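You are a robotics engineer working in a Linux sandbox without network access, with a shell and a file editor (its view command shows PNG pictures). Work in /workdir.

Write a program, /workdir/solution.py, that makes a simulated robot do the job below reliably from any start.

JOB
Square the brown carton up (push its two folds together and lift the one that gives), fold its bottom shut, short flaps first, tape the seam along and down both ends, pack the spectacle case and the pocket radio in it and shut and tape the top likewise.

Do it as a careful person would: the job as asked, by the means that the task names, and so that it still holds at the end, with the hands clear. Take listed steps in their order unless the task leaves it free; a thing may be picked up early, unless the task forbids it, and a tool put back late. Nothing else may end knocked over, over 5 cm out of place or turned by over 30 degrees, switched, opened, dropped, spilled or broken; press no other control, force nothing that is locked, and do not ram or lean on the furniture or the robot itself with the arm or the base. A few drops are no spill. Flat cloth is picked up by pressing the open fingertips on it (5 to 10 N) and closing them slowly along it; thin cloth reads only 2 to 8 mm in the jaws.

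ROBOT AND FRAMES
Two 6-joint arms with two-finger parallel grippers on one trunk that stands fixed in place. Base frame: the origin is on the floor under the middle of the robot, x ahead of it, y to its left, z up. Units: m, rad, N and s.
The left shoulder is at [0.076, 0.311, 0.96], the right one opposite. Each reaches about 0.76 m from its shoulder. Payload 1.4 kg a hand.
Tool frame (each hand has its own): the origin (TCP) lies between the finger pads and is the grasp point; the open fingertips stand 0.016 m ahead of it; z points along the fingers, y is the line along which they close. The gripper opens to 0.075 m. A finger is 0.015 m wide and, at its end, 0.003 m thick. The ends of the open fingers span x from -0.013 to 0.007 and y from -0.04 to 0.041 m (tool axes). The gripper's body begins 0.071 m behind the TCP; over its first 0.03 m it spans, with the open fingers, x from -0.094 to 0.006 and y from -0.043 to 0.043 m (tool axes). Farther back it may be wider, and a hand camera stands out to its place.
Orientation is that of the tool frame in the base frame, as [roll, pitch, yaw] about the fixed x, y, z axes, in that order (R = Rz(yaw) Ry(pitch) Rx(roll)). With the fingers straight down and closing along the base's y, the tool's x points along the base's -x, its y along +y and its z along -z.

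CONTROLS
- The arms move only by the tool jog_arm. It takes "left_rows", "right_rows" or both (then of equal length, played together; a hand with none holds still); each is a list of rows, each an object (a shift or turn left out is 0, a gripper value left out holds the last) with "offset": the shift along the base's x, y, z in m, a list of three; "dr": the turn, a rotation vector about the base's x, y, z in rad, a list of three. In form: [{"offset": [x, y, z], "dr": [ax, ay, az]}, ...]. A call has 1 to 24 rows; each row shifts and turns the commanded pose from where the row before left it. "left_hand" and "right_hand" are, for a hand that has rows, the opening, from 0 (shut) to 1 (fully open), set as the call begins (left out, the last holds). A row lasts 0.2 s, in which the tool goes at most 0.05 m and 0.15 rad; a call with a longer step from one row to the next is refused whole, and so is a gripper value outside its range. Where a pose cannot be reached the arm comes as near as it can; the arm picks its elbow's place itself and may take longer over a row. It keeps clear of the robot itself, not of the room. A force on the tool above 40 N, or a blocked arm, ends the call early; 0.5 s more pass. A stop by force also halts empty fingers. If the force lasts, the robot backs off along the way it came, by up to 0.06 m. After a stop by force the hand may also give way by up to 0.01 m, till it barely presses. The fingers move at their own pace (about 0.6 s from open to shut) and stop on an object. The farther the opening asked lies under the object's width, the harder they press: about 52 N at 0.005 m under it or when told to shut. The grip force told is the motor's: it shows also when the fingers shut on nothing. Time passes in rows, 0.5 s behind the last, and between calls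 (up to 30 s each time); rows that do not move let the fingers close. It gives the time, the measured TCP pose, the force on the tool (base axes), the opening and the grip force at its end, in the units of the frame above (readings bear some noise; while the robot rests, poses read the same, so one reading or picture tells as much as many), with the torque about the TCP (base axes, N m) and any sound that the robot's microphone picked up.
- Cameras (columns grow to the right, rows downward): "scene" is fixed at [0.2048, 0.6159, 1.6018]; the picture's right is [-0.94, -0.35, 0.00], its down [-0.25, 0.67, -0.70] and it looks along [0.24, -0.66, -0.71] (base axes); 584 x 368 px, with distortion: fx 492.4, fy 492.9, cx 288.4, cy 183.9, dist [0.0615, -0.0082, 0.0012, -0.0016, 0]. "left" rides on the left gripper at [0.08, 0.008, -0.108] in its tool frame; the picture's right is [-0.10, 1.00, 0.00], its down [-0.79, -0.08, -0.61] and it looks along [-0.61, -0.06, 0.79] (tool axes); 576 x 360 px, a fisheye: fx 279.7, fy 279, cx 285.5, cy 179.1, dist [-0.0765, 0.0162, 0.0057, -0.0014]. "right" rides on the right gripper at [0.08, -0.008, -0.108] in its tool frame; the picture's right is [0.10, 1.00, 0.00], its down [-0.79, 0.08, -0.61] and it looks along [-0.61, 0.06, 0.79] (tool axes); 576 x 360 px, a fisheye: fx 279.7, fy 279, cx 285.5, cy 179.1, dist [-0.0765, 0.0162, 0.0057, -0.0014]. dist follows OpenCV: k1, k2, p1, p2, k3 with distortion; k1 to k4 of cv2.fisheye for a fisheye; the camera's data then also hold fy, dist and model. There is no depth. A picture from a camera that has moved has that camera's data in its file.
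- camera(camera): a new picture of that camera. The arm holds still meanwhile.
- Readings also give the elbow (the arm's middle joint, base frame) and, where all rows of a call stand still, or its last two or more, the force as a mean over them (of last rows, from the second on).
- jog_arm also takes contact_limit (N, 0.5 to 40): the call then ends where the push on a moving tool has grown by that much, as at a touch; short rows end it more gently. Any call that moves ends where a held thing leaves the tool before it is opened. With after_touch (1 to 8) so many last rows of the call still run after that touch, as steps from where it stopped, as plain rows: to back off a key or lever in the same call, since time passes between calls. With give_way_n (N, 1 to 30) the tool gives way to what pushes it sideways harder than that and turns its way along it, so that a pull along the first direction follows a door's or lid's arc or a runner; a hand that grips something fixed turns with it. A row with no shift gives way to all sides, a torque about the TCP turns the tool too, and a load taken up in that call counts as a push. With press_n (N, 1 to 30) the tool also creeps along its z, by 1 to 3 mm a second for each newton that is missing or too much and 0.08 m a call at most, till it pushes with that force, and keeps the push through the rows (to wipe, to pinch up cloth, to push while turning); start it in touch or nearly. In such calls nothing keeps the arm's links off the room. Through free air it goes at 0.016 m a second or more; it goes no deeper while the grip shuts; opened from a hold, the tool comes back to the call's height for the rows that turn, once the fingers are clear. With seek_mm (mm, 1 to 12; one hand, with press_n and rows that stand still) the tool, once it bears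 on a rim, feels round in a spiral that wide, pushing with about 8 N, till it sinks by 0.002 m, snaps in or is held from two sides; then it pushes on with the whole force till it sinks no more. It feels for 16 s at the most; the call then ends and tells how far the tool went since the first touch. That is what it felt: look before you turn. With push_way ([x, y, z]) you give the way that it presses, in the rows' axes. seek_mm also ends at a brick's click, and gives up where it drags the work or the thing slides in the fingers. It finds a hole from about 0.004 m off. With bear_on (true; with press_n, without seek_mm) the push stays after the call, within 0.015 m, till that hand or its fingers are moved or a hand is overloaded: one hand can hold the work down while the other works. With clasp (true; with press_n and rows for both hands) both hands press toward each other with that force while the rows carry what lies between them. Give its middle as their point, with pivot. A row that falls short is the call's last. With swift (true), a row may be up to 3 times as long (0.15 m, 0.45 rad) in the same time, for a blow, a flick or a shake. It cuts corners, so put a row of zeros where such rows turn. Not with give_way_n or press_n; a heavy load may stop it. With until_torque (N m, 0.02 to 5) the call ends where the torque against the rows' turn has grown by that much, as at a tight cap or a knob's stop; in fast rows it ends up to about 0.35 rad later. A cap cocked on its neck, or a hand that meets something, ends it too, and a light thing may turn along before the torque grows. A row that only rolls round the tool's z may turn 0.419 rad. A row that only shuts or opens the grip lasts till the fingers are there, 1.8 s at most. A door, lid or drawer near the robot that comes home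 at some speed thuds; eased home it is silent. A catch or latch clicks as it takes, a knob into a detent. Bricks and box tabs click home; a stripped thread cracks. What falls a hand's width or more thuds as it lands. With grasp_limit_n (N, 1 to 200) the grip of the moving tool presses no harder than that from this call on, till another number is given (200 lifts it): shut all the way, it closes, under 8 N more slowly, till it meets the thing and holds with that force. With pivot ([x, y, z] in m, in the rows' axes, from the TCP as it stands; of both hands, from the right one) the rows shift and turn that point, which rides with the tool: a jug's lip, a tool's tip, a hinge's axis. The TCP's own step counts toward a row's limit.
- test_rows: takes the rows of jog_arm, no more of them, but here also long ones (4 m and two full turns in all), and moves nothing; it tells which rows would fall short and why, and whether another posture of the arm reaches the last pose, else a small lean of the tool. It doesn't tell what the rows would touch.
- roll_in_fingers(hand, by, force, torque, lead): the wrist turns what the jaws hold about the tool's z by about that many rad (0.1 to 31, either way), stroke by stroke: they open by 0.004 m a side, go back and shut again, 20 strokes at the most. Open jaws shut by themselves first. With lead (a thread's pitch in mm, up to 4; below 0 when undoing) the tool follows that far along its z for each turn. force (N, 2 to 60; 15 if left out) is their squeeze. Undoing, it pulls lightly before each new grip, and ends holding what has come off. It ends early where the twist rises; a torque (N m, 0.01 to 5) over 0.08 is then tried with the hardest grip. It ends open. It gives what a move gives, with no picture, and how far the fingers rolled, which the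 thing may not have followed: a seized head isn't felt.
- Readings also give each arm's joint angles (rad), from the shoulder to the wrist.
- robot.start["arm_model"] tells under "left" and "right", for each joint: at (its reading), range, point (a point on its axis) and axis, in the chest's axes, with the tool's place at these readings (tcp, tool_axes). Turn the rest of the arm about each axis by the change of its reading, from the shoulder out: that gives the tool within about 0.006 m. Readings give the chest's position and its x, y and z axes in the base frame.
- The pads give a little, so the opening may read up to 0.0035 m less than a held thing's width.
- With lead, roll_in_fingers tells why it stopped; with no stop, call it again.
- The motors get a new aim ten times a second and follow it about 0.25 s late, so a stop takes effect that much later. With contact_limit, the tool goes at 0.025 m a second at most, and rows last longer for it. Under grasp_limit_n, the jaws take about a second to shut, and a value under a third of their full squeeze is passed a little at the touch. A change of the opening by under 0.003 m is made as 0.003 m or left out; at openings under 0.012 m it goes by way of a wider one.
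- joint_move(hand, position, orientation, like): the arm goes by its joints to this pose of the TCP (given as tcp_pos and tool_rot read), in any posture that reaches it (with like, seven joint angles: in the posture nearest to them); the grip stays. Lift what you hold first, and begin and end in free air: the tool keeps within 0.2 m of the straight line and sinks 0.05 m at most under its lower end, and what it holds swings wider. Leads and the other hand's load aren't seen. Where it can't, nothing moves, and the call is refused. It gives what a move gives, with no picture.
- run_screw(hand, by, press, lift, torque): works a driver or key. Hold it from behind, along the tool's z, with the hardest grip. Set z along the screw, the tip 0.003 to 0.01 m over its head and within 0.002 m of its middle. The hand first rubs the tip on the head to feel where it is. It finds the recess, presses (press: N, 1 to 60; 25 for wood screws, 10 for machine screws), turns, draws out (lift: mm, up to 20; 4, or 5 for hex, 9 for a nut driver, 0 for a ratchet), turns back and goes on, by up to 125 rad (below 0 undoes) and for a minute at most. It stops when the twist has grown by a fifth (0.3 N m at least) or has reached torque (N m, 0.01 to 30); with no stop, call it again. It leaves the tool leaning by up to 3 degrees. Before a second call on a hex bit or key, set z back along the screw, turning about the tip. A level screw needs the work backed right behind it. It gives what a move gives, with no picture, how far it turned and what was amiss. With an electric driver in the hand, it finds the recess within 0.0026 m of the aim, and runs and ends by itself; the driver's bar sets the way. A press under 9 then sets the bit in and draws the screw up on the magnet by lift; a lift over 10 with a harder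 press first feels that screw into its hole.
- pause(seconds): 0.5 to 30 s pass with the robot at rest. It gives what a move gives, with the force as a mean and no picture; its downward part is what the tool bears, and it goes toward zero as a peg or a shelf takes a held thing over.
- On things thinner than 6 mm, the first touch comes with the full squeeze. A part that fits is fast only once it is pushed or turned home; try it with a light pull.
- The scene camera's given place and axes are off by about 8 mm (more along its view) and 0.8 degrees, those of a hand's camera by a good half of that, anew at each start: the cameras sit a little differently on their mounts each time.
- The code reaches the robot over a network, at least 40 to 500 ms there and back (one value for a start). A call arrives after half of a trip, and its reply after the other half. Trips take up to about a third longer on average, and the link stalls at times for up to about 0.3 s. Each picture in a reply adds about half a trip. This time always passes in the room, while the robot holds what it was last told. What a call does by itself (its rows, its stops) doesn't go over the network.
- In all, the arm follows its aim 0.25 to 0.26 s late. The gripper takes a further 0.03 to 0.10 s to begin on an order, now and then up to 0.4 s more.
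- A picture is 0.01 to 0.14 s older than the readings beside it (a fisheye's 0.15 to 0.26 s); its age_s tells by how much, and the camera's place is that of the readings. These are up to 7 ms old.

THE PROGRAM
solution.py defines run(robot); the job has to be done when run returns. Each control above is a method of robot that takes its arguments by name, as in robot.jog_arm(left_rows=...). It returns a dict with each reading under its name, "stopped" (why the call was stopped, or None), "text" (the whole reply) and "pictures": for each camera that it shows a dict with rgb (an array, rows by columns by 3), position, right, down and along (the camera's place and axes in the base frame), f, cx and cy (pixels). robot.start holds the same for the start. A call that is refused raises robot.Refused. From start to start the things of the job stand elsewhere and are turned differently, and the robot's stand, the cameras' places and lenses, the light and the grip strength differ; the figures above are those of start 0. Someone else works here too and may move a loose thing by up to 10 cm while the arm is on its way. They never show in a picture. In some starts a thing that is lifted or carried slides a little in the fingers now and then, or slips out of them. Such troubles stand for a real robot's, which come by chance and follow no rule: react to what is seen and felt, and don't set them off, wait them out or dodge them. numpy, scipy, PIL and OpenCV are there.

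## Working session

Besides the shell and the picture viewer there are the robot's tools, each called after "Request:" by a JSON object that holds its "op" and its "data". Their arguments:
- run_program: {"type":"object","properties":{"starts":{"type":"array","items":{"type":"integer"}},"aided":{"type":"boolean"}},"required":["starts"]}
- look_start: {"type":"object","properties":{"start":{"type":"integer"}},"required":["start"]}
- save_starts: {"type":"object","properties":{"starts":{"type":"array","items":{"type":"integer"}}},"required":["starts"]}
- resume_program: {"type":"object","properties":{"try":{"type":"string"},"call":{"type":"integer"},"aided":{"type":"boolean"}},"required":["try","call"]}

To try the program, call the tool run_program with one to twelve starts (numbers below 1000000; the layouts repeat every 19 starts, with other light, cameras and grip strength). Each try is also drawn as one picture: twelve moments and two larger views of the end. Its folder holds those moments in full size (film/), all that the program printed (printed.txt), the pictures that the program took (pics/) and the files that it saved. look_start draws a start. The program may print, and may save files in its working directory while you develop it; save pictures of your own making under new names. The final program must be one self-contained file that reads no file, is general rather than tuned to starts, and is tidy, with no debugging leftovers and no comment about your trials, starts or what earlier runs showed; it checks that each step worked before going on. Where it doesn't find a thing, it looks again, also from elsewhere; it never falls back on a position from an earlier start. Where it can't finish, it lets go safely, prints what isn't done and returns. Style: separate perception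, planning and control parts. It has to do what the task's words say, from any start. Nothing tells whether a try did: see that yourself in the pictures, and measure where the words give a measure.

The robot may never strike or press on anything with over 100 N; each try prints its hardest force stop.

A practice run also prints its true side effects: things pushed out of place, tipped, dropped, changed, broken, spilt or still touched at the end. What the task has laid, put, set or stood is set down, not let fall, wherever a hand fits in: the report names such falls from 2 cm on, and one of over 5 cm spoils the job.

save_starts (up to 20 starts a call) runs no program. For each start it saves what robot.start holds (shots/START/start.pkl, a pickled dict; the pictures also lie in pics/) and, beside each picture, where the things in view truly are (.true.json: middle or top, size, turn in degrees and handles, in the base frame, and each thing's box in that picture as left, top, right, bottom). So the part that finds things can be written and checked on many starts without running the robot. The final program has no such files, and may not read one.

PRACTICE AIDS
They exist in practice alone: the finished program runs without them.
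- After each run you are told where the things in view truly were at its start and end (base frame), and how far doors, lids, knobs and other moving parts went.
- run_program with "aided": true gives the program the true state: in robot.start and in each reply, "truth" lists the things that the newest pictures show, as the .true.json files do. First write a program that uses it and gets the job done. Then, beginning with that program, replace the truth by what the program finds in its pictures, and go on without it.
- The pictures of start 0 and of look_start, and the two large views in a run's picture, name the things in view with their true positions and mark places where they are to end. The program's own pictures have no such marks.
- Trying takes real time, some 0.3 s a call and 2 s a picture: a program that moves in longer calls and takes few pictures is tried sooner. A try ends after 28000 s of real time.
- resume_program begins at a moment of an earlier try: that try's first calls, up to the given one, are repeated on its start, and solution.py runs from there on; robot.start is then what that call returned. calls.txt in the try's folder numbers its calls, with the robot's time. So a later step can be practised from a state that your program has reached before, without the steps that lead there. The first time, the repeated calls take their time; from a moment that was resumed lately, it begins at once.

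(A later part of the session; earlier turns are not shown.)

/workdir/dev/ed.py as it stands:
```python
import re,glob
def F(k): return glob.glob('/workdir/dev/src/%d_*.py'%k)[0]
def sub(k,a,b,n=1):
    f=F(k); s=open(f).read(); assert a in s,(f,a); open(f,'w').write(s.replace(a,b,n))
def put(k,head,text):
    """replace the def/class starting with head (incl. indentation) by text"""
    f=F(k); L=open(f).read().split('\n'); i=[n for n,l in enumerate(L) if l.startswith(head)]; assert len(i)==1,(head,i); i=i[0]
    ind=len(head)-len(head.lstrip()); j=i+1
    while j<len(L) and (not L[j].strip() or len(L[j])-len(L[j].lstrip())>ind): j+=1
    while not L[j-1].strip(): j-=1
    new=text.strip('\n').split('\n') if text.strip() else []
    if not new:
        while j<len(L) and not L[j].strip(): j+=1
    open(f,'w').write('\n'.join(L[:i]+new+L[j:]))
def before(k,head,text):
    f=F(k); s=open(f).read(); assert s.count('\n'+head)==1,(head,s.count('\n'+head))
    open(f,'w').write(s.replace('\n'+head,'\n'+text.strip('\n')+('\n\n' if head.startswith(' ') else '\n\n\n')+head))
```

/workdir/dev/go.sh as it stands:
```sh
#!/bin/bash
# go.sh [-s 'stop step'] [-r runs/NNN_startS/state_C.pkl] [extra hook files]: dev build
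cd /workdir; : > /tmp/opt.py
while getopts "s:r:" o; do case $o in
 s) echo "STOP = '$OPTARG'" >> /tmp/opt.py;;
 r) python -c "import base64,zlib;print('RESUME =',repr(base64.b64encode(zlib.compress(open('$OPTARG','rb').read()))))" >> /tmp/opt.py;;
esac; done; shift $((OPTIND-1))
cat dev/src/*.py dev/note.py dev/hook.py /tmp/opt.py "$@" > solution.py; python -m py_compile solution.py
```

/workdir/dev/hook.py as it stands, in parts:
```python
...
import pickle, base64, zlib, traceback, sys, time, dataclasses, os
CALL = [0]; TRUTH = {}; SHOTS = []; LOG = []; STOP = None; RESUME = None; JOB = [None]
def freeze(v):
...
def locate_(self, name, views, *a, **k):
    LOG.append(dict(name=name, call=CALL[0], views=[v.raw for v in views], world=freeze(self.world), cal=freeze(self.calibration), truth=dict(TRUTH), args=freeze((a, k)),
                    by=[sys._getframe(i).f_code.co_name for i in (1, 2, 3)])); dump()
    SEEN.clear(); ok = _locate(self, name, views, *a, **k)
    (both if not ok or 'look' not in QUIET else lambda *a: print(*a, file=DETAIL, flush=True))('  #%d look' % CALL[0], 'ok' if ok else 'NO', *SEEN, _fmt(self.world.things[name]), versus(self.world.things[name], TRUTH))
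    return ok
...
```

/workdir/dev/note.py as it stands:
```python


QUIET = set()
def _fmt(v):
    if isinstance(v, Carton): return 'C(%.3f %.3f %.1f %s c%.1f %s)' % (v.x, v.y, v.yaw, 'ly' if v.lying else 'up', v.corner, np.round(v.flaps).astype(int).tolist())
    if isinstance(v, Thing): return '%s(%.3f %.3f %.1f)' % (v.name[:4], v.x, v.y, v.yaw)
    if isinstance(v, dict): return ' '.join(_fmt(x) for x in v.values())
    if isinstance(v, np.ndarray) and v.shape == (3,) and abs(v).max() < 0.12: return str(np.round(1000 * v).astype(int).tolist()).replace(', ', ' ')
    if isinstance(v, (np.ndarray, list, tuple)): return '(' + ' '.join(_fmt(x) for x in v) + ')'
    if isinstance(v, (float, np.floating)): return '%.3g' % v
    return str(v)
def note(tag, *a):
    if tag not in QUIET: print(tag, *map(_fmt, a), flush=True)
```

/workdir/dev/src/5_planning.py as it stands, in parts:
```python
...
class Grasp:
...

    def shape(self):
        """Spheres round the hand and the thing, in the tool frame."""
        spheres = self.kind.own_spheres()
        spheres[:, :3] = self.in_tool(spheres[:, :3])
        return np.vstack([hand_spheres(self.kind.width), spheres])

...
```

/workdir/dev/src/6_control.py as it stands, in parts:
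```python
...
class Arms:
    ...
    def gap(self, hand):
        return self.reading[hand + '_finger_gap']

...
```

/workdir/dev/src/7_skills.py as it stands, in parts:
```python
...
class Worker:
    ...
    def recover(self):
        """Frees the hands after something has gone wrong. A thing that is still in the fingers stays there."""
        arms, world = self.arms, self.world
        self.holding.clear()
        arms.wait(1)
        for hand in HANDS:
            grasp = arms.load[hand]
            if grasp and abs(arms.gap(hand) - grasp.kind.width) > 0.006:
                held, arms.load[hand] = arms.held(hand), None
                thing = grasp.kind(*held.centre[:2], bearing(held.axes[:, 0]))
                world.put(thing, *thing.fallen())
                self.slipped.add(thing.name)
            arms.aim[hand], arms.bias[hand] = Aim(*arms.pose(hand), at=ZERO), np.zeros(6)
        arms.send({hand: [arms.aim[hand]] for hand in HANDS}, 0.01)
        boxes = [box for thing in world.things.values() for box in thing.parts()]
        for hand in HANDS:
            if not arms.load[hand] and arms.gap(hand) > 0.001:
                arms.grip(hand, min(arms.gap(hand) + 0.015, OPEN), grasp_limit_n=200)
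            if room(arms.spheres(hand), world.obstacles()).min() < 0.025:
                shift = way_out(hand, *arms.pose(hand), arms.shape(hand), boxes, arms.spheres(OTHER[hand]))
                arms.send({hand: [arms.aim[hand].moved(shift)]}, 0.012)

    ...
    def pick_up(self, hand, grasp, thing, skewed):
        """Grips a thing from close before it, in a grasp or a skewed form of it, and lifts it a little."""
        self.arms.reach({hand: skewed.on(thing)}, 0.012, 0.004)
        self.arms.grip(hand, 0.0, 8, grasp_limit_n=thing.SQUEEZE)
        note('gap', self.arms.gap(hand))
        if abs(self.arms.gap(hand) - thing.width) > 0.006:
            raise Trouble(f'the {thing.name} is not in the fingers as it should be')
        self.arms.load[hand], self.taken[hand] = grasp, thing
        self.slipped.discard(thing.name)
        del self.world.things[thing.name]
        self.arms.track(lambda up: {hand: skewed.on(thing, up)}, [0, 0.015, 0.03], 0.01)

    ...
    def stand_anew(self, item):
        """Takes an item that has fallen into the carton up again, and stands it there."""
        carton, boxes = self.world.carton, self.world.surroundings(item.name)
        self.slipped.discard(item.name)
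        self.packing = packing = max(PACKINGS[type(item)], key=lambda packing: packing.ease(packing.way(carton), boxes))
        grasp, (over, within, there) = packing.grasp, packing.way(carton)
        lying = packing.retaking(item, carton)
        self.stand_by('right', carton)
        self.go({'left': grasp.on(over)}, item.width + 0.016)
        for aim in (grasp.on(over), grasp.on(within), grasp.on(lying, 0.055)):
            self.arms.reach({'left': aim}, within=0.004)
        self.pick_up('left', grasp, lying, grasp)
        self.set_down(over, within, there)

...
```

Request:
{"op": "resume_program", "data": {"try": "078_start9", "call": 374, "aided": true}}

```text
start 9: the program ran to its end; ended at 964 s after 209 calls; force stops 0; side effects: found radio was dropped, not set down; found case was dropped, not set down; picture: runs/084_start9/film.png
truly, at the start (base frame, m): brown carton middle [0.42, -0.101, 0.737], turned -86.0 degrees; spectacle case middle [0.501, 0.217, 0.757], turned 129.0 degrees; brown carton inside top [0.381, -0.104, 0.813], turned -86.0 degrees; pocket radio middle [0.452, 0.283, 0.77], turned -145.0 degrees; brown carton front bottom flap middle [0.336, -0.107, 0.737], turned to 0.0 degrees (shut 90.0, open 0.0); brown carton left bottom flap middle [0.338, -0.072, 0.743], turned to 0.0 degrees (shut 90.0, open 0.0); brown carton back bottom flap middle [0.347, -0.257, 0.746], turned to 0.0 degrees (shut 90.0, open 0.0); brown carton left wall middle [0.418, -0.066, 0.743], turned to 2.0 degrees (shut 90.0, open 0.0); brown carton back wall middle [0.43, -0.251, 0.746], turned to 178.0 degrees (shut 90.0, open 0.0); brown carton left top flap middle [0.497, -0.061, 0.743], turned to 0.0 degrees (shut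 90.0, open 0.0); brown carton front top flap middle [0.504, -0.096, 0.737], turned to 0.0 degrees (shut 90.0, open 0.0); brown carton back top flap middle [0.514, -0.245, 0.746], turned to 0.0 degrees (shut 90.0, open 0.0); lost property tray middle [0.477, 0.249, 0.742], turned 127.0 degrees
truly, at the end (base frame, m): brown carton middle [0.446, -0.061, 0.783], turned -48.0 degrees; spectacle case middle [0.437, -0.116, 0.761], turned 44.0 degrees; pocket radio middle [0.319, -0.103, 0.776], turned 132.0 degrees; brown carton left top flap middle [0.316, -0.03, 0.863], turned to -1.3 degrees (shut 90.0, open 0.0); brown carton back top flap middle [0.336, -0.167, 0.866], turned to 0.5 degrees (shut 90.0, open 0.0); brown carton back wall middle [0.336, -0.167, 0.782], turned to 92.6 degrees (shut 90.0, open 0.0); brown carton left wall middle [0.317, -0.03, 0.783], turned to 87.4 degrees (shut 90.0, open 0.0); brown carton front top flap middle [0.447, -0.06, 0.867], turned to -1.3 degrees (shut 90.0, open 0.0); brown carton right top flap middle [0.465, -0.197, 0.863], turned to 1.3 degrees (shut 90.0, open 0.0); brown carton right wall middle [0.465, -0.198, 0.783], turned to 87.4 degrees (shut 90.0, open 0.0); brown carton back bottom flap middle [0.364, -0.142, 0.737], turned to 89.8 degrees (shut 90.0, open 0.0); red tape gun middle [0.442, -0.461, 0.764], turned 37.0 degrees; brown carton right bottom flap middle [0.439, -0.17, 0.741], turned to 89.7 degrees (shut 90.0, open 0.0); brown carton front bottom flap middle [0.418, -0.086, 0.737], turned to 89.8 degrees (shut 90.0, open 0.0)
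truly, parts that move: brown carton front bottom flap turns from 90 (shut) to 0 (open) degrees: 0 at the start, 0 to 90.3 on the way, 89.8 at the end; brown carton left bottom flap turns from 90 (shut) to 0 (open) degrees: 0 at the start, 0 to 94.8 on the way, 89.7 at the end; brown carton back bottom flap turns from 90 (shut) to 0 (open) degrees: 0 at the start, 0 to 90.4 on the way, 89.8 at the end; brown carton left wall turns from 90 (shut) to 0 (open) degrees: 2 at the start, 2 to 87.4 on the way, 87.4 at the end; brown carton back wall turns from 90 (shut) to 0 (open) degrees: 178 at the start, 92.6 to 178 on the way, 92.6 at the end; brown carton left top flap turns from 90 (shut) to 0 (open) degrees: 0 at the start, -1.4 to 0 on the way, -1.3 at the end; brown carton front top flap turns from 90 (shut) to 0 (open) degrees: 0 at the start, -1.5 to 0 on the way, -1.3 at the end; brown carton back top flap turns from 90 (shut) to 0 (open) degrees: 0 at the start, 0 to 0.9 on the way, 0.5 at the end
.00/70.7,0.00/70.7 pock(0.372 -0.095 -51.6) ERR 53 8 z0.776 y-3.6 t38 
  #491 look NO 0.00/70.7,0.00/70.7,0.00/70.7 0.00/70.7,0.00/70.7,0.00/70.7 pock(0.372 -0.095 -51.6) ERR 53 8 z0.776 y-3.6 t38 
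  #496 look NO 0.00/70.7,0.00/70.7,0.00/70.7 0.00/70.7,0.00/70.7,0.00/70.7 pock(0.372 -0.095 -51.6) ERR 53 8 z0.776 y-3.6 t38 
  #501 look NO 0.00/70.7,0.00/70.7,0.00/70.7 0.00/70.7,0.00/70.7,0.00/70.7 pock(0.372 -0.095 -51.6) ERR 53 8 z0.776 y-3.6 t38 
  #506 look NO 0.00/70.7,0.00/70.7,0.00/70.7 0.00/70.7,0.00/70.7,0.00/70.7 pock(0.372 -0.095 -51.6) ERR 53 8 z0.776 y-3.6 t38 
  #511 look NO 0.00/70.7,0.00/70.7,0.00/70.7 0.00/70.7,0.00/70.7,0.00/70.7 pock(0.372 -0.095 -51.6) ERR 53 8 z0.776 y-3.6 t38 
#511 TROUBLE ['pack', 'check', 'inspect']
Trouble: the pocket radio is not to be seen as it should be.
  #522 look NO 0.00/70.7,0.00/70.7,0.00/70.7 0.00/70.7,0.00/70.7,0.00/70.7 pock(0.372 -0.095 -51.6) ERR 53 8 z0.776 y-3.6 t38 
  #527 look NO 0.00/70.7,0.00/70.7,0.00/70.7 0.00/70.7,0.00/70.7,0.00/70.7 pock(0.372 -0.095 -51.6) ERR 53 8 z0.776 y-3.6 t38 
  #532 look NO 0.00/70.7,0.00/70.7,0.00/70.7 0.00/70.7,0.00/70.7,0.00/70.7 pock(0.372 -0.095 -51.6) ERR 53 8 z0.776 y-3.6 t38 
  #537 look NO 0.00/70.7,0.00/70.7,0.00/70.7 0.00/70.7,0.00/70.7,0.00/70.7 pock(0.372 -0.095 -51.6) ERR 53 8 z0.776 y-3.6 t38 
  #542 look NO 0.00/70.7,0.00/70.7,0.00/70.7 0.00/70.7,0.00/70.7,0.00/70.7 pock(0.372 -0.095 -51.6) ERR 53 8 z0.776 y-3.6 t38 
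  #547 look NO 0.00/70.7,0.00/70.7,0.00/70.7 0.00/70.7,0.00/70.7,0.00/70.7 pock(0.372 -0.095 -51.6) ERR 53 8 z0.776 y-3.6 t38 
#547 TROUBLE ['pack', 'check', 'inspect']
Trouble: the pocket radio is not to be seen as it should be.
  #558 look NO 0.00/70.7,0.00/70.7,0.00/70.7 0.00/70.7,0.00/70.7,0.00/70.7 pock(0.372 -0.095 -51.6) ERR 53 8 z0.776 y-3.6 t38 
  #563 look NO 0.00/70.7,0.00/70.7,0.00/70.7 0.00/70.7,0.00/70.7,0.00/70.7 pock(0.372 -0.095 -51.6) ERR 53 8 z0.776 y-3.6 t38 
  #568 look NO 0.00/70.7,0.00/70.7,0.00/70.7 0.00/70.7,0.00/70.7,0.00/70.7 pock(0.372 -0.095 -51.6) ERR 53 8 z0.776 y-3.6 t38 
  #573 look NO 0.00/70.7,0.00/70.7,0.00/70.7 0.00/70.7,0.00/70.7,0.00/70.7 pock(0.372 -0.095 -51.6) ERR 53 8 z0.776 y-3.6 t38 
  #578 look NO 0.00/70.7,0.00/70.7,0.00/70.7 0.00/70.7,0.00/70.7,0.00/70.7 pock(0.372 -0.095 -51.6) ERR 53 8 z0.776 y-3.6 t38 
  #583 look NO 0.00/70.7,0.00/70.7,0.00/70.7 0.00/70.7,0.00/70.7,0.00/70.7 pock(0.372 -0.095 -51.6) ERR 53 8 z0.776 y-3.6 t38 
#583 TROUBLE ['pack', 'check', 'inspect']
end #583 t=962 cpu=22
```

```bash
cd /workdir; sed -n '1,/pocket radio/p' runs/084_start9/detail.txt | cut -c1-190 | tail -13; awk '$1>=430 && $1<=446' runs/084_start9/calls.txt | cut -c1-150 | tr '\n' ';'; ls runs/084_start9/
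```

```text
#395 TROUBLE ['pack', 'sic_', 'stand_in_carton', 'reach_', 'drop']
  #402 look ok 0.94/4.6 C(0.420 -0.123 -54.1 up c90.2 [0, 2, 1, -1]) ERR 8 -2 z0.782 y-0.7 t90 c=87 b:90/90/90/90 t:-1/1/-1/1
  #406 look NO 0.38/14.5,0.38/14.5 0.00/70.7,0.00/70.7 spec(0.422 -0.100 -53.9) ERR 10 -9 z0.760 y-1.9 t0 
  #411 look ok 0.87/5.7,0.87/5.7 spec(0.422 -0.096 -52.9) ERR 10 -5 z0.760 y-0.9 t0 
  #416 look ok 0.85/5.9 spec(0.422 -0.096 -52.7) ERR 10 -5 z0.760 y-0.7 t0 
attitude left 0.444 (-7.21 -11.8 2.67)
attitude right 0.891 (-2.72 -4.14 1.28)
  #433 look ok 0.57/31.8,0.57/31.8 0.85/7.2,0.85/7.2 spec(0.464 -0.134 -49.9) ERR 6 -8 z0.760 y-0.9 t0 
gap 0.0589
#442 TROUBLE ['pack', 'stand_anew', 'pick_up']
  #450 look ok 0.83/5.0 C(0.425 -0.121 -53.7 up c90.2 [0, 3, 2, -1]) ERR 9 -2 z0.782 y-0.5 t90 c=87 b:90/90/90/90 t:-1/1/-1/1
  #456 look ok 0.90/6.9 spec(0.455 -0.123 -49.4) ERR 8 -5 z0.760 y-1.4 t0 
STEP packing the pocket radio
430 762.0 s pause;431 762.2 s camera;432 762.7 s camera;433 763.1 s camera;434 767.8 s jog_arm;435 773.7 s jog_arm;436 775.2 s jog_arm;437 776.4 s jog_arm;438 778.1 s jog_arm;439 779.9 s jog_arm;440 781.3 s jog_arm;441 783.3 s jog_arm;442 786.1 s jog_arm;443 787.8 s pause;444 789.6 s jog_arm;445 791.6 s jog_arm;446 793.5 s jog_arm;calls.txt
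detail.txt
film
film.png
looks.pkl
pics
printed.txt
solution.py
state_374.pkl
state_456.pkl
```

```bash
cd /workdir/dev; cat > /tmp/e.py <<'EOF'
from ed import *
sub(7,"        if abs(self.arms.gap(hand) - thing.width) > 0.006:\n","        if not self.arms.grips(hand, thing):\n")
sub(7,"            if grasp and abs(arms.gap(hand) - grasp.kind.width) > 0.006:\n","            if grasp and not arms.grips(hand, grasp.kind):\n")
before(6,'    def shape(self','''
    def grips(self, hand, kind):
        """Whether the fingers are as far apart as such a thing is wide, or a little more if it sits askew."""
        return -0.006 < self.gap(hand) - kind.width < 0.2 * kind.width + 0.002
''')
sub(9 if 0 else 7,"        self.slipped.discard(item.name)\n        self.packing = packing","        self.slipped.discard(item.name)\n        self.packing = packing")
EOF
PYTHONPATH=. python /tmp/e.py; cd ..; sed -i "s/^    (both if not ok or 'look' not in QUIET else/    NO[0] += not ok\n    (both if not ok and NO[0] < 7 or 'look' not in QUIET else/; s/^CALL = \[0\];/CALL = [0]; NO = [0];/" dev/hook.py; dev/go.sh
```

```text
(no output)
```

Request:
{"op": "run_program", "data": {"starts": [26,27,29,30,31,32], "aided": true}}

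```text
start 26: the program ran to its end; ended at 439 s after 214 calls; force stops 0; side effects: none; picture: runs/085_start26/film.png
truly, at the start (base frame, m): brown carton middle [0.471, -0.179, 0.737], turned -89.0 degrees; spectacle case middle [0.583, 0.137, 0.757], turned -141.0 degrees; brown carton inside top [0.431, -0.18, 0.813], turned -89.0 degrees; pocket radio middle [0.518, 0.088, 0.77], turned -55.0 degrees; brown carton back bottom flap middle [0.39, -0.33, 0.746], turned to 0.0 degrees (shut 90.0, open 0.0); brown carton back wall middle [0.474, -0.329, 0.746], turned to 178.0 degrees (shut 90.0, open 0.0); red tape gun middle [0.524, -0.575, 0.764], turned -6.0 degrees; brown carton front bottom flap middle [0.387, -0.18, 0.737], turned to 0.0 degrees (shut 90.0, open 0.0); brown carton back top flap middle [0.557, -0.327, 0.746], turned to 0.0 degrees (shut 90.0, open 0.0)
truly, at the end (base frame, m): brown carton middle [0.393, -0.167, 0.856], turned -35.0 degrees; spectacle case middle [0.583, 0.137, 0.757], turned -141.0 degrees; brown carton inside top [0.437, -0.104, 0.896], turned -35.0 degrees; pocket radio middle [0.521, 0.091, 0.77], turned -50.0 degrees; brown carton front bottom flap middle [0.41, -0.142, 0.925], turned to 52.7 degrees (shut 90.0, open 0.0); brown carton back bottom flap middle [0.47, -0.069, 0.926], turned to 51.5 degrees (shut 90.0, open 0.0); brown carton left bottom flap middle [0.379, -0.064, 0.894], turned to 96.6 degrees (shut 90.0, open 0.0); brown carton right bottom flap middle [0.501, -0.147, 0.894], turned to 97.1 degrees (shut 90.0, open 0.0); brown carton back wall middle [0.487, -0.045, 0.856], turned to 92.6 degrees (shut 90.0, open 0.0); brown carton left wall middle [0.349, -0.041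, 0.856], turned to 87.4 degrees (shut 90.0, open 0.0); brown carton right wall middle [0.531, -0.17, 0.856], turned to 87.4 degrees (shut 90.0, open 0.0); brown carton front top flap middle [0.393, -0.166, 0.773], turned to 1.6 degrees (shut 90.0, open 0.0); brown carton back top flap middle [0.487, -0.045, 0.773], turned to -0.9 degrees (shut 90.0, open 0.0); brown carton left top flap middle [0.349, -0.042, 0.777], turned to 1.3 degrees (shut 90.0, open 0.0); brown carton right top flap middle [0.531, -0.171, 0.777], turned to -0.1 degrees (shut 90.0, open 0.0); lost property tray middle [0.551, 0.113, 0.742], turned -143.0 degrees
truly, parts that move: brown carton back bottom flap turns from 90 (shut) to 0 (open) degrees: 0 at the start, -9.7 to 88.6 on the way, 51.5 at the end; brown carton back wall turns from 90 (shut) to 0 (open) degrees: 178 at the start, 45 to 178 on the way, 92.6 at the end; brown carton front bottom flap turns from 90 (shut) to 0 (open) degrees: 0 at the start, -2 to 90.5 on the way, 52.7 at the end; brown carton back top flap turns from 90 (shut) to 0 (open) degrees: 0 at the start, -1.7 to 2.6 on the way, -0.9 at the end; brown carton left bottom flap turns from 90 (shut) to 0 (open) degrees: 0 at the start, 0 to 159.6 on the way, 96.6 at the end; brown carton left wall turns from 90 (shut) to 0 (open) degrees: 2 at the start, 2 to 135 on the way, 87.4 at the end; brown carton left top flap turns from 90 (shut) to 0 (open) degrees: 0 at the start, 0 to 3.8 on the way, 1.3 at the end; brown carton front top flap turns from 90 (shut) to 0 (open) degrees: 0 at the start, -2.2 to 2.7 on the way, 1.6 at the end
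#0 finding the    #6 survey True cart ERR -0 -2 z0.742 y-0.1 t0 c=2 tape ERR 205 -60 z0.764 y-46.6 t0  pock ERR 1 0 z0.770 y1.4 t0  spec ERR 3 2 z0.757 y0.2 t0  tray ERR 2 1 z0.742 y2.2 t0 
#6 making room #6 squaring the #62 standing it  #86 folding the  #202 laying the t #202 TROUBLE ['park_gun', 'move_gun', 'take', 'approach', 'go', 'travel']
Trouble: the right hand finds no way to [ 0.61 -0.7   0.83].
#208 TROUBLE ['park_gun', 'move_gun', 'take', 'approach', 'go', 'travel']
Trouble: the right hand finds no way to [ 0.61 -0.7   0.83].
#214 TROUBLE ['park_gun', 'move_gun', 'take', 'approach', 'go', 'travel']
end #214 t=437 cpu=45

start 27: the program ran to its end; ended at 1165 s after 757 calls; force stops 0; side effects: none; picture: runs/085_start27/film.png
truly, at the start (base frame, m): brown carton middle [0.479, 0.015, 0.737], turned -93.0 degrees; spectacle case middle [0.58, 0.296, 0.757], turned -105.0 degrees; brown carton inside top [0.44, 0.017, 0.813], turned -93.0 degrees; pocket radio middle [0.556, 0.218, 0.77], turned -19.0 degrees; red tape gun middle [0.519, -0.489, 0.764], turned -15.0 degrees; brown carton right bottom flap middle [0.391, -0.166, 0.739], turned to -0.0 degrees (shut 90.0, open 0.0); brown carton back bottom flap middle [0.389, -0.131, 0.746], turned to 0.0 degrees (shut 90.0, open 0.0); brown carton back wall middle [0.473, -0.135, 0.746], turned to 178.0 degrees (shut 90.0, open 0.0); brown carton back top flap middle [0.556, -0.138, 0.746], turned to 0.0 degrees (shut 90.0, open 0.0)
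truly, at the end (base frame, m): brown carton middle [0.557, -0.023, 0.782], turned -35.0 degrees; red tape gun middle [0.525, -0.491, 0.764], turned -14.0 degrees; brown carton back wall middle [0.469, -0.149, 0.782], turned to 89.7 degrees (shut 90.0, open 0.0); brown carton back top flap middle [0.49, -0.117, 0.828], turned to 90.3 degrees (shut 90.0, open 0.0); brown carton left top flap middle [0.451, -0.044, 0.818], turned to 99.3 degrees (shut 90.0, open 0.0); brown carton left wall middle [0.421, -0.023, 0.782], turned to 90.3 degrees (shut 90.0, open 0.0)
truly, parts that move: brown carton right bottom flap turns from 90 (shut) to 0 (open) degrees: -0 at the start, -0.1 to 163.7 on the way, 89.7 at the end; brown carton back bottom flap turns from 90 (shut) to 0 (open) degrees: 0 at the start, -7.7 to 90.5 on the way, 90 at the end; brown carton back wall turns from 90 (shut) to 0 (open) degrees: 178 at the start, 45 to 178 on the way, 89.7 at the end; brown carton back top flap turns from 90 (shut) to 0 (open) degrees: 0 at the start, -2 to 90.3 on the way, 90.3 at the end; brown carton left bottom flap turns from 90 (shut) to 0 (open) degrees: 0 at the start, 0 to 160.4 on the way, 89.7 at the end; brown carton front bottom flap turns from 90 (shut) to 0 (open) degrees: 0 at the start, -2.1 to 90.5 on the way, 90 at the end; brown carton left wall turns from 90 (shut) to 0 (open) degrees: 2 at the start, 2 to 135 on the way, 90.3 at the end; brown carton left top flap turns from 90 (shut) to 0 (open) degrees: 0 at the start, -1.4 to 164.2 on the way, 99.3 at the end
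#0 finding the    #6 survey True cart ERR c=2 tape ERR 4 -0 z0.764 y0.2 t0  pock ERR 2 3 z0.770 y-1.2 t0  spec ERR 1 5 z0.757 y0.4 t0  tray ERR 1 3 z0.742 y2.4 t0 
#6 making room #6 squaring the #58 TROUBLE ['square_up', 'open_up', 'prise', 'approach', 'go', 'travel']
Trouble: the left hand finds no way to [0.59 0.   0.78].
#138 standing it  #161 folding the  #277 laying the t #300 taping the b load 0.613 [-10 -1 3] (0.0275 -1.64 -0.728)
taped TTTTTTTTTTT
#381 turning the  #427 standing it  #453 packing the  #486 packing the  #519 folding the  #654 taping the t load 0.534 [-10 -1 1] (0.734 -0.899 0.195)
taped TTTTTTTTTTT
#733 putting the  #755 putting the  #755 taking the h The carton is packed and taped.
end #757 t=1165 cpu=104

start 29: the program ran to its end; ended at 195 s after 136 calls; force stops 0; side effects: none; picture: runs/085_start29/film.png
truly, at the start (base frame, m): brown carton middle [0.413, -0.128, 0.737], turned -108.0 degrees; spectacle case middle [0.457, 0.122, 0.757], turned 118.0 degrees; brown carton inside top [0.375, -0.116, 0.813], turned -108.0 degrees; pocket radio middle [0.42, 0.196, 0.77], turned -156.0 degrees; brown carton right bottom flap middle [0.281, -0.28, 0.739], turned to -0.0 degrees (shut 90.0, open 0.0); brown carton right wall middle [0.357, -0.304, 0.739], turned to 2.0 degrees (shut 90.0, open 0.0); red tape gun middle [0.469, -0.496, 0.764], turned 22.0 degrees; brown carton back bottom flap middle [0.288, -0.245, 0.746], turned to 0.0 degrees (shut 90.0, open 0.0); brown carton back wall middle [0.368, -0.27, 0.746], turned to 178.0 degrees (shut 90.0, open 0.0); brown carton back top flap middle [0.447, -0.296, 0.746], turned to 0.0 degrees (shut 90.0, open 0.0); lost property tray middle [0.439,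 0.158, 0.742], turned 116.0 degrees
truly, at the end (base frame, m): brown carton middle [0.516, -0.097, 0.737], turned -107.0 degrees; spectacle case middle [0.457, 0.122, 0.757], turned 118.0 degrees; brown carton inside top [0.478, -0.086, 0.813], turned -107.0 degrees; pocket radio middle [0.42, 0.196, 0.77], turned -156.0 degrees; red tape gun middle [0.469, -0.496, 0.764], turned 22.0 degrees; brown carton left bottom flap middle [0.45, -0.04, 0.752], turned to 0.0 degrees (shut 90.0, open 0.0); brown carton left wall middle [0.527, -0.063, 0.752], turned to 8.7 degrees (shut 90.0, open 0.0); brown carton right wall middle [0.464, -0.274, 0.748], turned to 8.7 degrees (shut 90.0, open 0.0); brown carton right bottom flap middle [0.387, -0.251, 0.748], turned to -0.1 degrees (shut 90.0, open 0.0); lost property tray middle [0.439, 0.158, 0.742], turned 116.0 degrees; brown carton right top flap middle [0.54, -0.297, 0.748], turned to -0.1 degrees (shut 90.0, open 0.0); brown carton back wall middle [0.474, -0.239, 0.763], turned to 171.3 degrees (shut 90.0, open 0.0); brown carton front bottom flap middle [0.436, -0.073, 0.737], turned to 0.1 degrees (shut 90.0, open 0.0); brown carton left top flap middle [0.603, -0.085, 0.752], turned to 0.0 degrees (shut 90.0, open 0.0); brown carton back bottom flap middle [0.394, -0.216, 0.763], turned to 0.0 degrees (shut 90.0, open 0.0); brown carton back top flap middle [0.554, -0.263, 0.763], turned to -0.0 degrees (shut 90.0, open 0.0)
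truly, parts that move: brown carton right bottom flap turns from 90 (shut) to 0 (open) degrees: -0 at the start, -0.1 to -0 on the way, -0.1 at the end; brown carton right wall turns from 90 (shut) to 0 (open) degrees: 2 at the start, 2 to 43.3 on the way, 8.7 at the end; brown carton back bottom flap turns from 90 (shut) to 0 (open) degrees: 0 at the start, 0 to 0 on the way, 0 at the end; brown carton back wall turns from 90 (shut) to 0 (open) degrees: 178 at the start, 136.7 to 178 on the way, 171.3 at the end; brown carton back top flap turns from 90 (shut) to 0 (open) degrees: 0 at the start, 0 to 0 on the way, -0 at the end; brown carton left bottom flap turns from 90 (shut) to 0 (open) degrees: 0 at the start, 0 to 0 on the way, 0 at the end; brown carton left wall turns from 90 (shut) to 0 (open) degrees: 2 at the start, 2 to 43.3 on the way, 8.7 at the end; brown carton front bottom flap turns from 90 (shut) to 0 (open) degrees: 0 at the start, 0 to 0.1 on the way, 0.1 at the end
#0 finding the    #6 survey True cart ERR 7 -2 z0.741 y0.1 t0 c=2 tape ERR 11 -4 z0.764 y0.4 t0  pock ERR 7 -1 z0.770 y0.2 t0  spec ERR 6 -1 z0.757 y-0.5 t0  tray ERR 6 0 z0.742 y1.5 t0 
#6 making room #6 squaring the #56 TROUBLE ['square_up', 'open_up', 'prise', 'approach', 'go', 'travel']
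Trouble: the left hand finds no way to [ 0.58 -0.01  0.78].
#129 TROUBLE ['square_up', 'erect', 'approach', 'go', 'travel']
Trouble: the left hand finds no way to [0.57 0.03 0.78].
#136 TROUBLE ['square_up', 'erect', 'approach', 'go', 'travel']
end #136 t=194 cpu=33

start 30: the program ran to its end; ended at 1165 s after 719 calls; force stops 0; side effects: none; picture: runs/085_start30/film.png
truly, at the start (base frame, m): brown carton middle [0.494, -0.051, 0.737], turned -87.0 degrees; spectacle case middle [0.577, 0.24, 0.757], turned 114.0 degrees; brown carton inside top [0.455, -0.053, 0.813], turned -87.0 degrees; pocket radio middle [0.546, 0.316, 0.77], turned -160.0 degrees; brown carton back bottom flap middle [0.418, -0.205, 0.746], turned to 0.0 degrees (shut 90.0, open 0.0); brown carton front bottom flap middle [0.411, -0.055, 0.737], turned to 0.0 degrees (shut 90.0, open 0.0); brown carton left bottom flap middle [0.413, -0.02, 0.743], turned to 0.0 degrees (shut 90.0, open 0.0); brown carton back wall middle [0.502, -0.201, 0.746], turned to 178.0 degrees (shut 90.0, open 0.0); brown carton left wall middle [0.493, -0.016, 0.743], turned to 2.0 degrees (shut 90.0, open 0.0); brown carton back top flap middle [0.586, -0.197, 0.746], turned to 0.0 degrees (shut 90.0, open 0.0); brown carton front top flap middle [0.578, -0.047, 0.737], turned to 0.0 degrees (shut 90.0, open 0.0); brown carton left top flap middle [0.572, -0.012, 0.743], turned to 0.0 degrees (shut 90.0, open 0.0)
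truly, at the end (base frame, m): brown carton middle [0.546, -0.023, 0.782], turned -34.0 degrees; brown carton left top flap middle [0.441, -0.045, 0.82], turned to 96.7 degrees (shut 90.0, open 0.0); brown carton back top flap middle [0.48, -0.118, 0.828], turned to 90.2 degrees (shut 90.0, open 0.0); brown carton left wall middle [0.41, -0.023, 0.782], turned to 90.4 degrees (shut 90.0, open 0.0); brown carton back wall middle [0.458, -0.149, 0.782], turned to 89.6 degrees (shut 90.0, open 0.0); brown carton front top flap middle [0.525, -0.055, 0.828], turned to 89.9 degrees (shut 90.0, open 0.0)
truly, parts that move: brown carton back bottom flap turns from 90 (shut) to 0 (open) degrees: 0 at the start, -8.9 to 90.4 on the way, 90 at the end; brown carton front bottom flap turns from 90 (shut) to 0 (open) degrees: 0 at the start, -1.5 to 90.4 on the way, 89.9 at the end; brown carton left bottom flap turns from 90 (shut) to 0 (open) degrees: 0 at the start, 0 to 160.3 on the way, 89.7 at the end; brown carton back wall turns from 90 (shut) to 0 (open) degrees: 178 at the start, 45 to 178 on the way, 89.6 at the end; brown carton left wall turns from 90 (shut) to 0 (open) degrees: 2 at the start, 2 to 135 on the way, 90.4 at the end; brown carton back top flap turns from 90 (shut) to 0 (open) degrees: 0 at the start, -1.9 to 90.3 on the way, 90.2 at the end; brown carton front top flap turns from 90 (shut) to 0 (open) degrees: 0 at the start, -8 to 89.9 on the way, 89.9 at the end; brown carton left top flap turns from 90 (shut) to 0 (open) degrees: 0 at the start, 0 to 160.2 on the way, 96.7 at the end
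#0 finding the    #6 survey True cart ERR 7 -2 z0.742 y-0.3 t0 c=2 tape ERR 8 -5 z0.764 y-0.7 t0  pock ERR 9 0 z0.770 y-0.8 t0  spec ERR 7 1 z0.757 y-0.4 t0  tray ERR 10 -2 z0.742 y0.6 t0 
#6 making room #6 squaring the #82 standing it  #106 folding the  #223 laying the t #243 taping the b load 0.57 [-7 -1 0] (1.08 -0.726 -0.701)
taped TTTTTTTTTTT
taped TTTTTTTTTTT
#328 turning the  #375 standing it  #400 packing the  #432 packing the  #464 folding the  #614 taping the t load 0.577 [-5 -1 1] (0.673 -0.697 1.68)
taped TTTTTTTTTTT
#694 putting the  #717 putting the  #717 taking the h The carton is packed and taped.
end #719 t=1165 cpu=95

start 31: the program ran to its end; ended at 1328 s after 750 calls; force stops 0; side effects: none; picture: runs/085_start31/film.png
truly, at the start (base frame, m): brown carton middle [0.532, -0.202, 0.737], turned -92.0 degrees; spectacle case middle [0.5, 0.057, 0.757], turned 117.0 degrees; brown carton inside top [0.492, -0.2, 0.813], turned -92.0 degrees; pocket radio middle [0.465, 0.131, 0.77], turned -157.0 degrees; brown carton front bottom flap middle [0.448, -0.198, 0.737], turned to 0.0 degrees (shut 90.0, open 0.0); brown carton back bottom flap middle [0.442, -0.348, 0.746], turned to 0.0 degrees (shut 90.0, open 0.0); brown carton left bottom flap middle [0.454, -0.163, 0.743], turned to 0.0 degrees (shut 90.0, open 0.0); brown carton right bottom flap middle [0.445, -0.383, 0.739], turned to -0.0 degrees (shut 90.0, open 0.0); brown carton back wall middle [0.526, -0.351, 0.746], turned to 178.0 degrees (shut 90.0, open 0.0); brown carton left wall middle [0.533, -0.167, 0.743], turned to 2.0 degrees (shut 90.0, open 0.0); brown carton right wall middle [0.525, -0.387, 0.739], turned to 2.0 degrees (shut 90.0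, open 0.0); brown carton front top flap middle [0.616, -0.205, 0.737], turned to 0.0 degrees (shut 90.0, open 0.0); brown carton back top flap middle [0.61, -0.355, 0.746], turned to 0.0 degrees (shut 90.0, open 0.0); brown carton left top flap middle [0.613, -0.17, 0.743], turned to 0.0 degrees (shut 90.0, open 0.0); brown carton right top flap middle [0.605, -0.39, 0.739], turned to -0.0 degrees (shut 90.0, open 0.0); lost property tray middle [0.483, 0.093, 0.742], turned 115.0 degrees
truly, at the end (base frame, m): brown carton middle [0.572, -0.108, 0.782], turned -67.0 degrees; brown carton back top flap middle [0.466, -0.153, 0.828], turned to 90.3 degrees (shut 90.0, open 0.0); brown carton back wall middle [0.431, -0.169, 0.782], turned to 89.8 degrees (shut 90.0, open 0.0); brown carton right top flap middle [0.531, -0.206, 0.824], turned to 90.0 degrees (shut 90.0, open 0.0); brown carton left top flap middle [0.472, -0.071, 0.818], turned to 98.9 degrees (shut 90.0, open 0.0); brown carton front top flap middle [0.537, -0.124, 0.828], turned to 90.3 degrees (shut 90.0, open 0.0); brown carton right wall middle [0.546, -0.241, 0.782], turned to 90.2 degrees (shut 90.0, open 0.0); brown carton left wall middle [0.457, -0.036, 0.782], turned to 90.2 degrees (shut 90.0, open 0.0); lost property tray middle [0.496, 0.086, 0.742], turned 117.0 degrees
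truly, parts that move: brown carton front bottom flap turns from 90 (shut) to 0 (open) degrees: 0 at the start, -1 to 90.5 on the way, 90 at the end; brown carton back bottom flap turns from 90 (shut) to 0 (open) degrees: 0 at the start, -8 to 90.5 on the way, 90 at the end; brown carton left bottom flap turns from 90 (shut) to 0 (open) degrees: 0 at the start, 0 to 161.7 on the way, 89.7 at the end; brown carton right bottom flap turns from 90 (shut) to 0 (open) degrees: -0 at the start, -0.1 to 157.8 on the way, 89.7 at the end; brown carton back wall turns from 90 (shut) to 0 (open) degrees: 178 at the start, 45 to 178 on the way, 89.8 at the end; brown carton left wall turns from 90 (shut) to 0 (open) degrees: 2 at the start, 2 to 135 on the way, 90.2 at the end; brown carton right wall turns from 90 (shut) to 0 (open) degrees: 2 at the start, 2 to 135 on the way, 90.2 at the end; brown carton front top flap turns from 90 (shut) to 0 (open) degrees: 0 at the start, -9.4 to 90.3 on the way, 90.3 at the end
#0 finding the    #6 survey True cart ERR 5 -4 z0.741 y-0.2 c=2 tape ERR 7 -7 z0.764 y0.2 t0  pock ERR 5 -0 z0.770 y0.1 t0  spec ERR 4 -2 z0.757 y-0.3 t0  tray ERR 4 0 z0.742 y1.7 t0 
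#6 making room rim 0.0024 [-4 -1 -1]
#34 squaring the #94 standing it  #118 folding the  #235 laying the t #257 taping the b load 0.736 [-8 0 2] (0.3 -0.365 1.02)
taped TTTTTTTTTTT
#338 turning the  #385 standing it  #411 packing the  #444 packing the  #474 folding the  #606 taping the t load 0.704 [-12 -1 3] (0.0165 -0.141 1.02)
taped TTTTTTTTTTT
#685 putting the  #707 putting the  rim 0.0024 [-6 4 -3]
#748 taking the h The carton is packed and taped.
end #750 t=1328 cpu=96

start 32: the program ran to its end; ended at 1468 s after 826 calls; force stops 0; side effects: none; picture: runs/085_start32/film.png
truly, at the start (base frame, m): brown carton middle [0.472, -0.227, 0.737], turned -106.0 degrees; spectacle case middle [0.483, 0.152, 0.757], turned -154.0 degrees; brown carton inside top [0.434, -0.216, 0.813], turned -106.0 degrees; pocket radio middle [0.408, 0.119, 0.77], turned -68.0 degrees; brown carton front bottom flap middle [0.391, -0.204, 0.737], turned to 0.0 degrees (shut 90.0, open 0.0); brown carton left bottom flap middle [0.405, -0.171, 0.743], turned to 0.0 degrees (shut 90.0, open 0.0); brown carton back bottom flap middle [0.35, -0.348, 0.746], turned to 0.0 degrees (shut 90.0, open 0.0); brown carton left wall middle [0.482, -0.193, 0.743], turned to 2.0 degrees (shut 90.0, open 0.0); brown carton back wall middle [0.43, -0.371, 0.746], turned to 178.0 degrees (shut 90.0, open 0.0); brown carton left top flap middle [0.558, -0.215, 0.743], turned to 0.0 degrees (shut 90.0, open 0.0); brown carton front top flap middle [0.552, -0.25, 0.737], turned to 0.0 degrees (shut 90.0, open 0.0); brown carton back top flap middle [0.511, -0.394, 0.746], turned to 0.0 degrees (shut 90.0, open 0.0); lost property tray middle [0.446, 0.136, 0.742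], turned -156.0 degrees
truly, at the end (base frame, m): brown carton middle [0.574, -0.07, 0.782], turned -69.0 degrees; brown carton back top flap middle [0.465, -0.11, 0.828], turned to 90.2 degrees (shut 90.0, open 0.0); brown carton back wall middle [0.43, -0.124, 0.782], turned to 89.7 degrees (shut 90.0, open 0.0); brown carton right top flap middle [0.528, -0.166, 0.824], turned to 89.9 degrees (shut 90.0, open 0.0); brown carton right wall middle [0.541, -0.202, 0.782], turned to 90.3 degrees (shut 90.0, open 0.0); brown carton left top flap middle [0.475, -0.028, 0.82], turned to 96.7 degrees (shut 90.0, open 0.0); brown carton front top flap middle [0.538, -0.084, 0.828], turned to 90.0 degrees (shut 90.0, open 0.0); brown carton left wall middle [0.462, 0.008, 0.782], turned to 90.3 degrees (shut 90.0, open 0.0); brown carton left bottom flap middle [0.475, -0.028, 0.74], turned to 89.7 degrees (shut 90.0, open 0.0); lost property tray middle [0.447, 0.139, 0.742], turned -156.0 degrees
truly, parts that move: brown carton front bottom flap turns from 90 (shut) to 0 (open) degrees: 0 at the start, -2 to 90.5 on the way, 90 at the end; brown carton left bottom flap turns from 90 (shut) to 0 (open) degrees: 0 at the start, 0 to 158.8 on the way, 89.7 at the end; brown carton back bottom flap turns from 90 (shut) to 0 (open) degrees: 0 at the start, -9.3 to 90.6 on the way, 90 at the end; brown carton left wall turns from 90 (shut) to 0 (open) degrees: 2 at the start, 2 to 135 on the way, 90.3 at the end; brown carton back wall turns from 90 (shut) to 0 (open) degrees: 178 at the start, 45 to 178 on the way, 89.7 at the end; brown carton left top flap turns from 90 (shut) to 0 (open) degrees: 0 at the start, -0.9 to 159.9 on the way, 96.7 at the end; brown carton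 front top flap turns from 90 (shut) to 0 (open) degrees: 0 at the start, -9.9 to 90 on the way, 90 at the end; brown carton back top flap turns from 90 (shut) to 0 (open) degrees: 0 at the start, -1.7 to 90.3 on the way, 90.2 at the end
#0 finding the    #6 survey True cart ERR -2 -10 z0.742 y-1.4 t0 c=2 tape ERR -8 -11 z0.764 y-0.4 t0  pock ERR 8 -5 z0.770 y0.3 t0  spec ERR 9 -6 z0.757 y-1.7 t0  tray ERR 8 1 z0.742 y-0.6 t0 
#6 making room rim 0.0025 [-5 2 -4]
#33 squaring the #92 standing it  #116 folding the  #230 laying the t #253 taping the b load 0.627 [-4 -1 5] (0.346 1.1 -0.578)
taped TTTTTTTTTTT
#337 turning the  #384 TROUBLE ['turn_over']
Trouble: the carton does not lie on its side.
#435 standing it  #460 packing the  #491 packing the  #522 folding the  #652 taping the t load 0.676 [-11 0 -1] (4.12 3.82 -1.16)
taped TTTTTTTTTTT
taped TTTTTTTTTTT
#758 putting the  #783 putting the  rim 0.0025 [-8 3 -4]
#824 taking the h The carton is packed and taped.
end #826 t=1468 cpu=97
```

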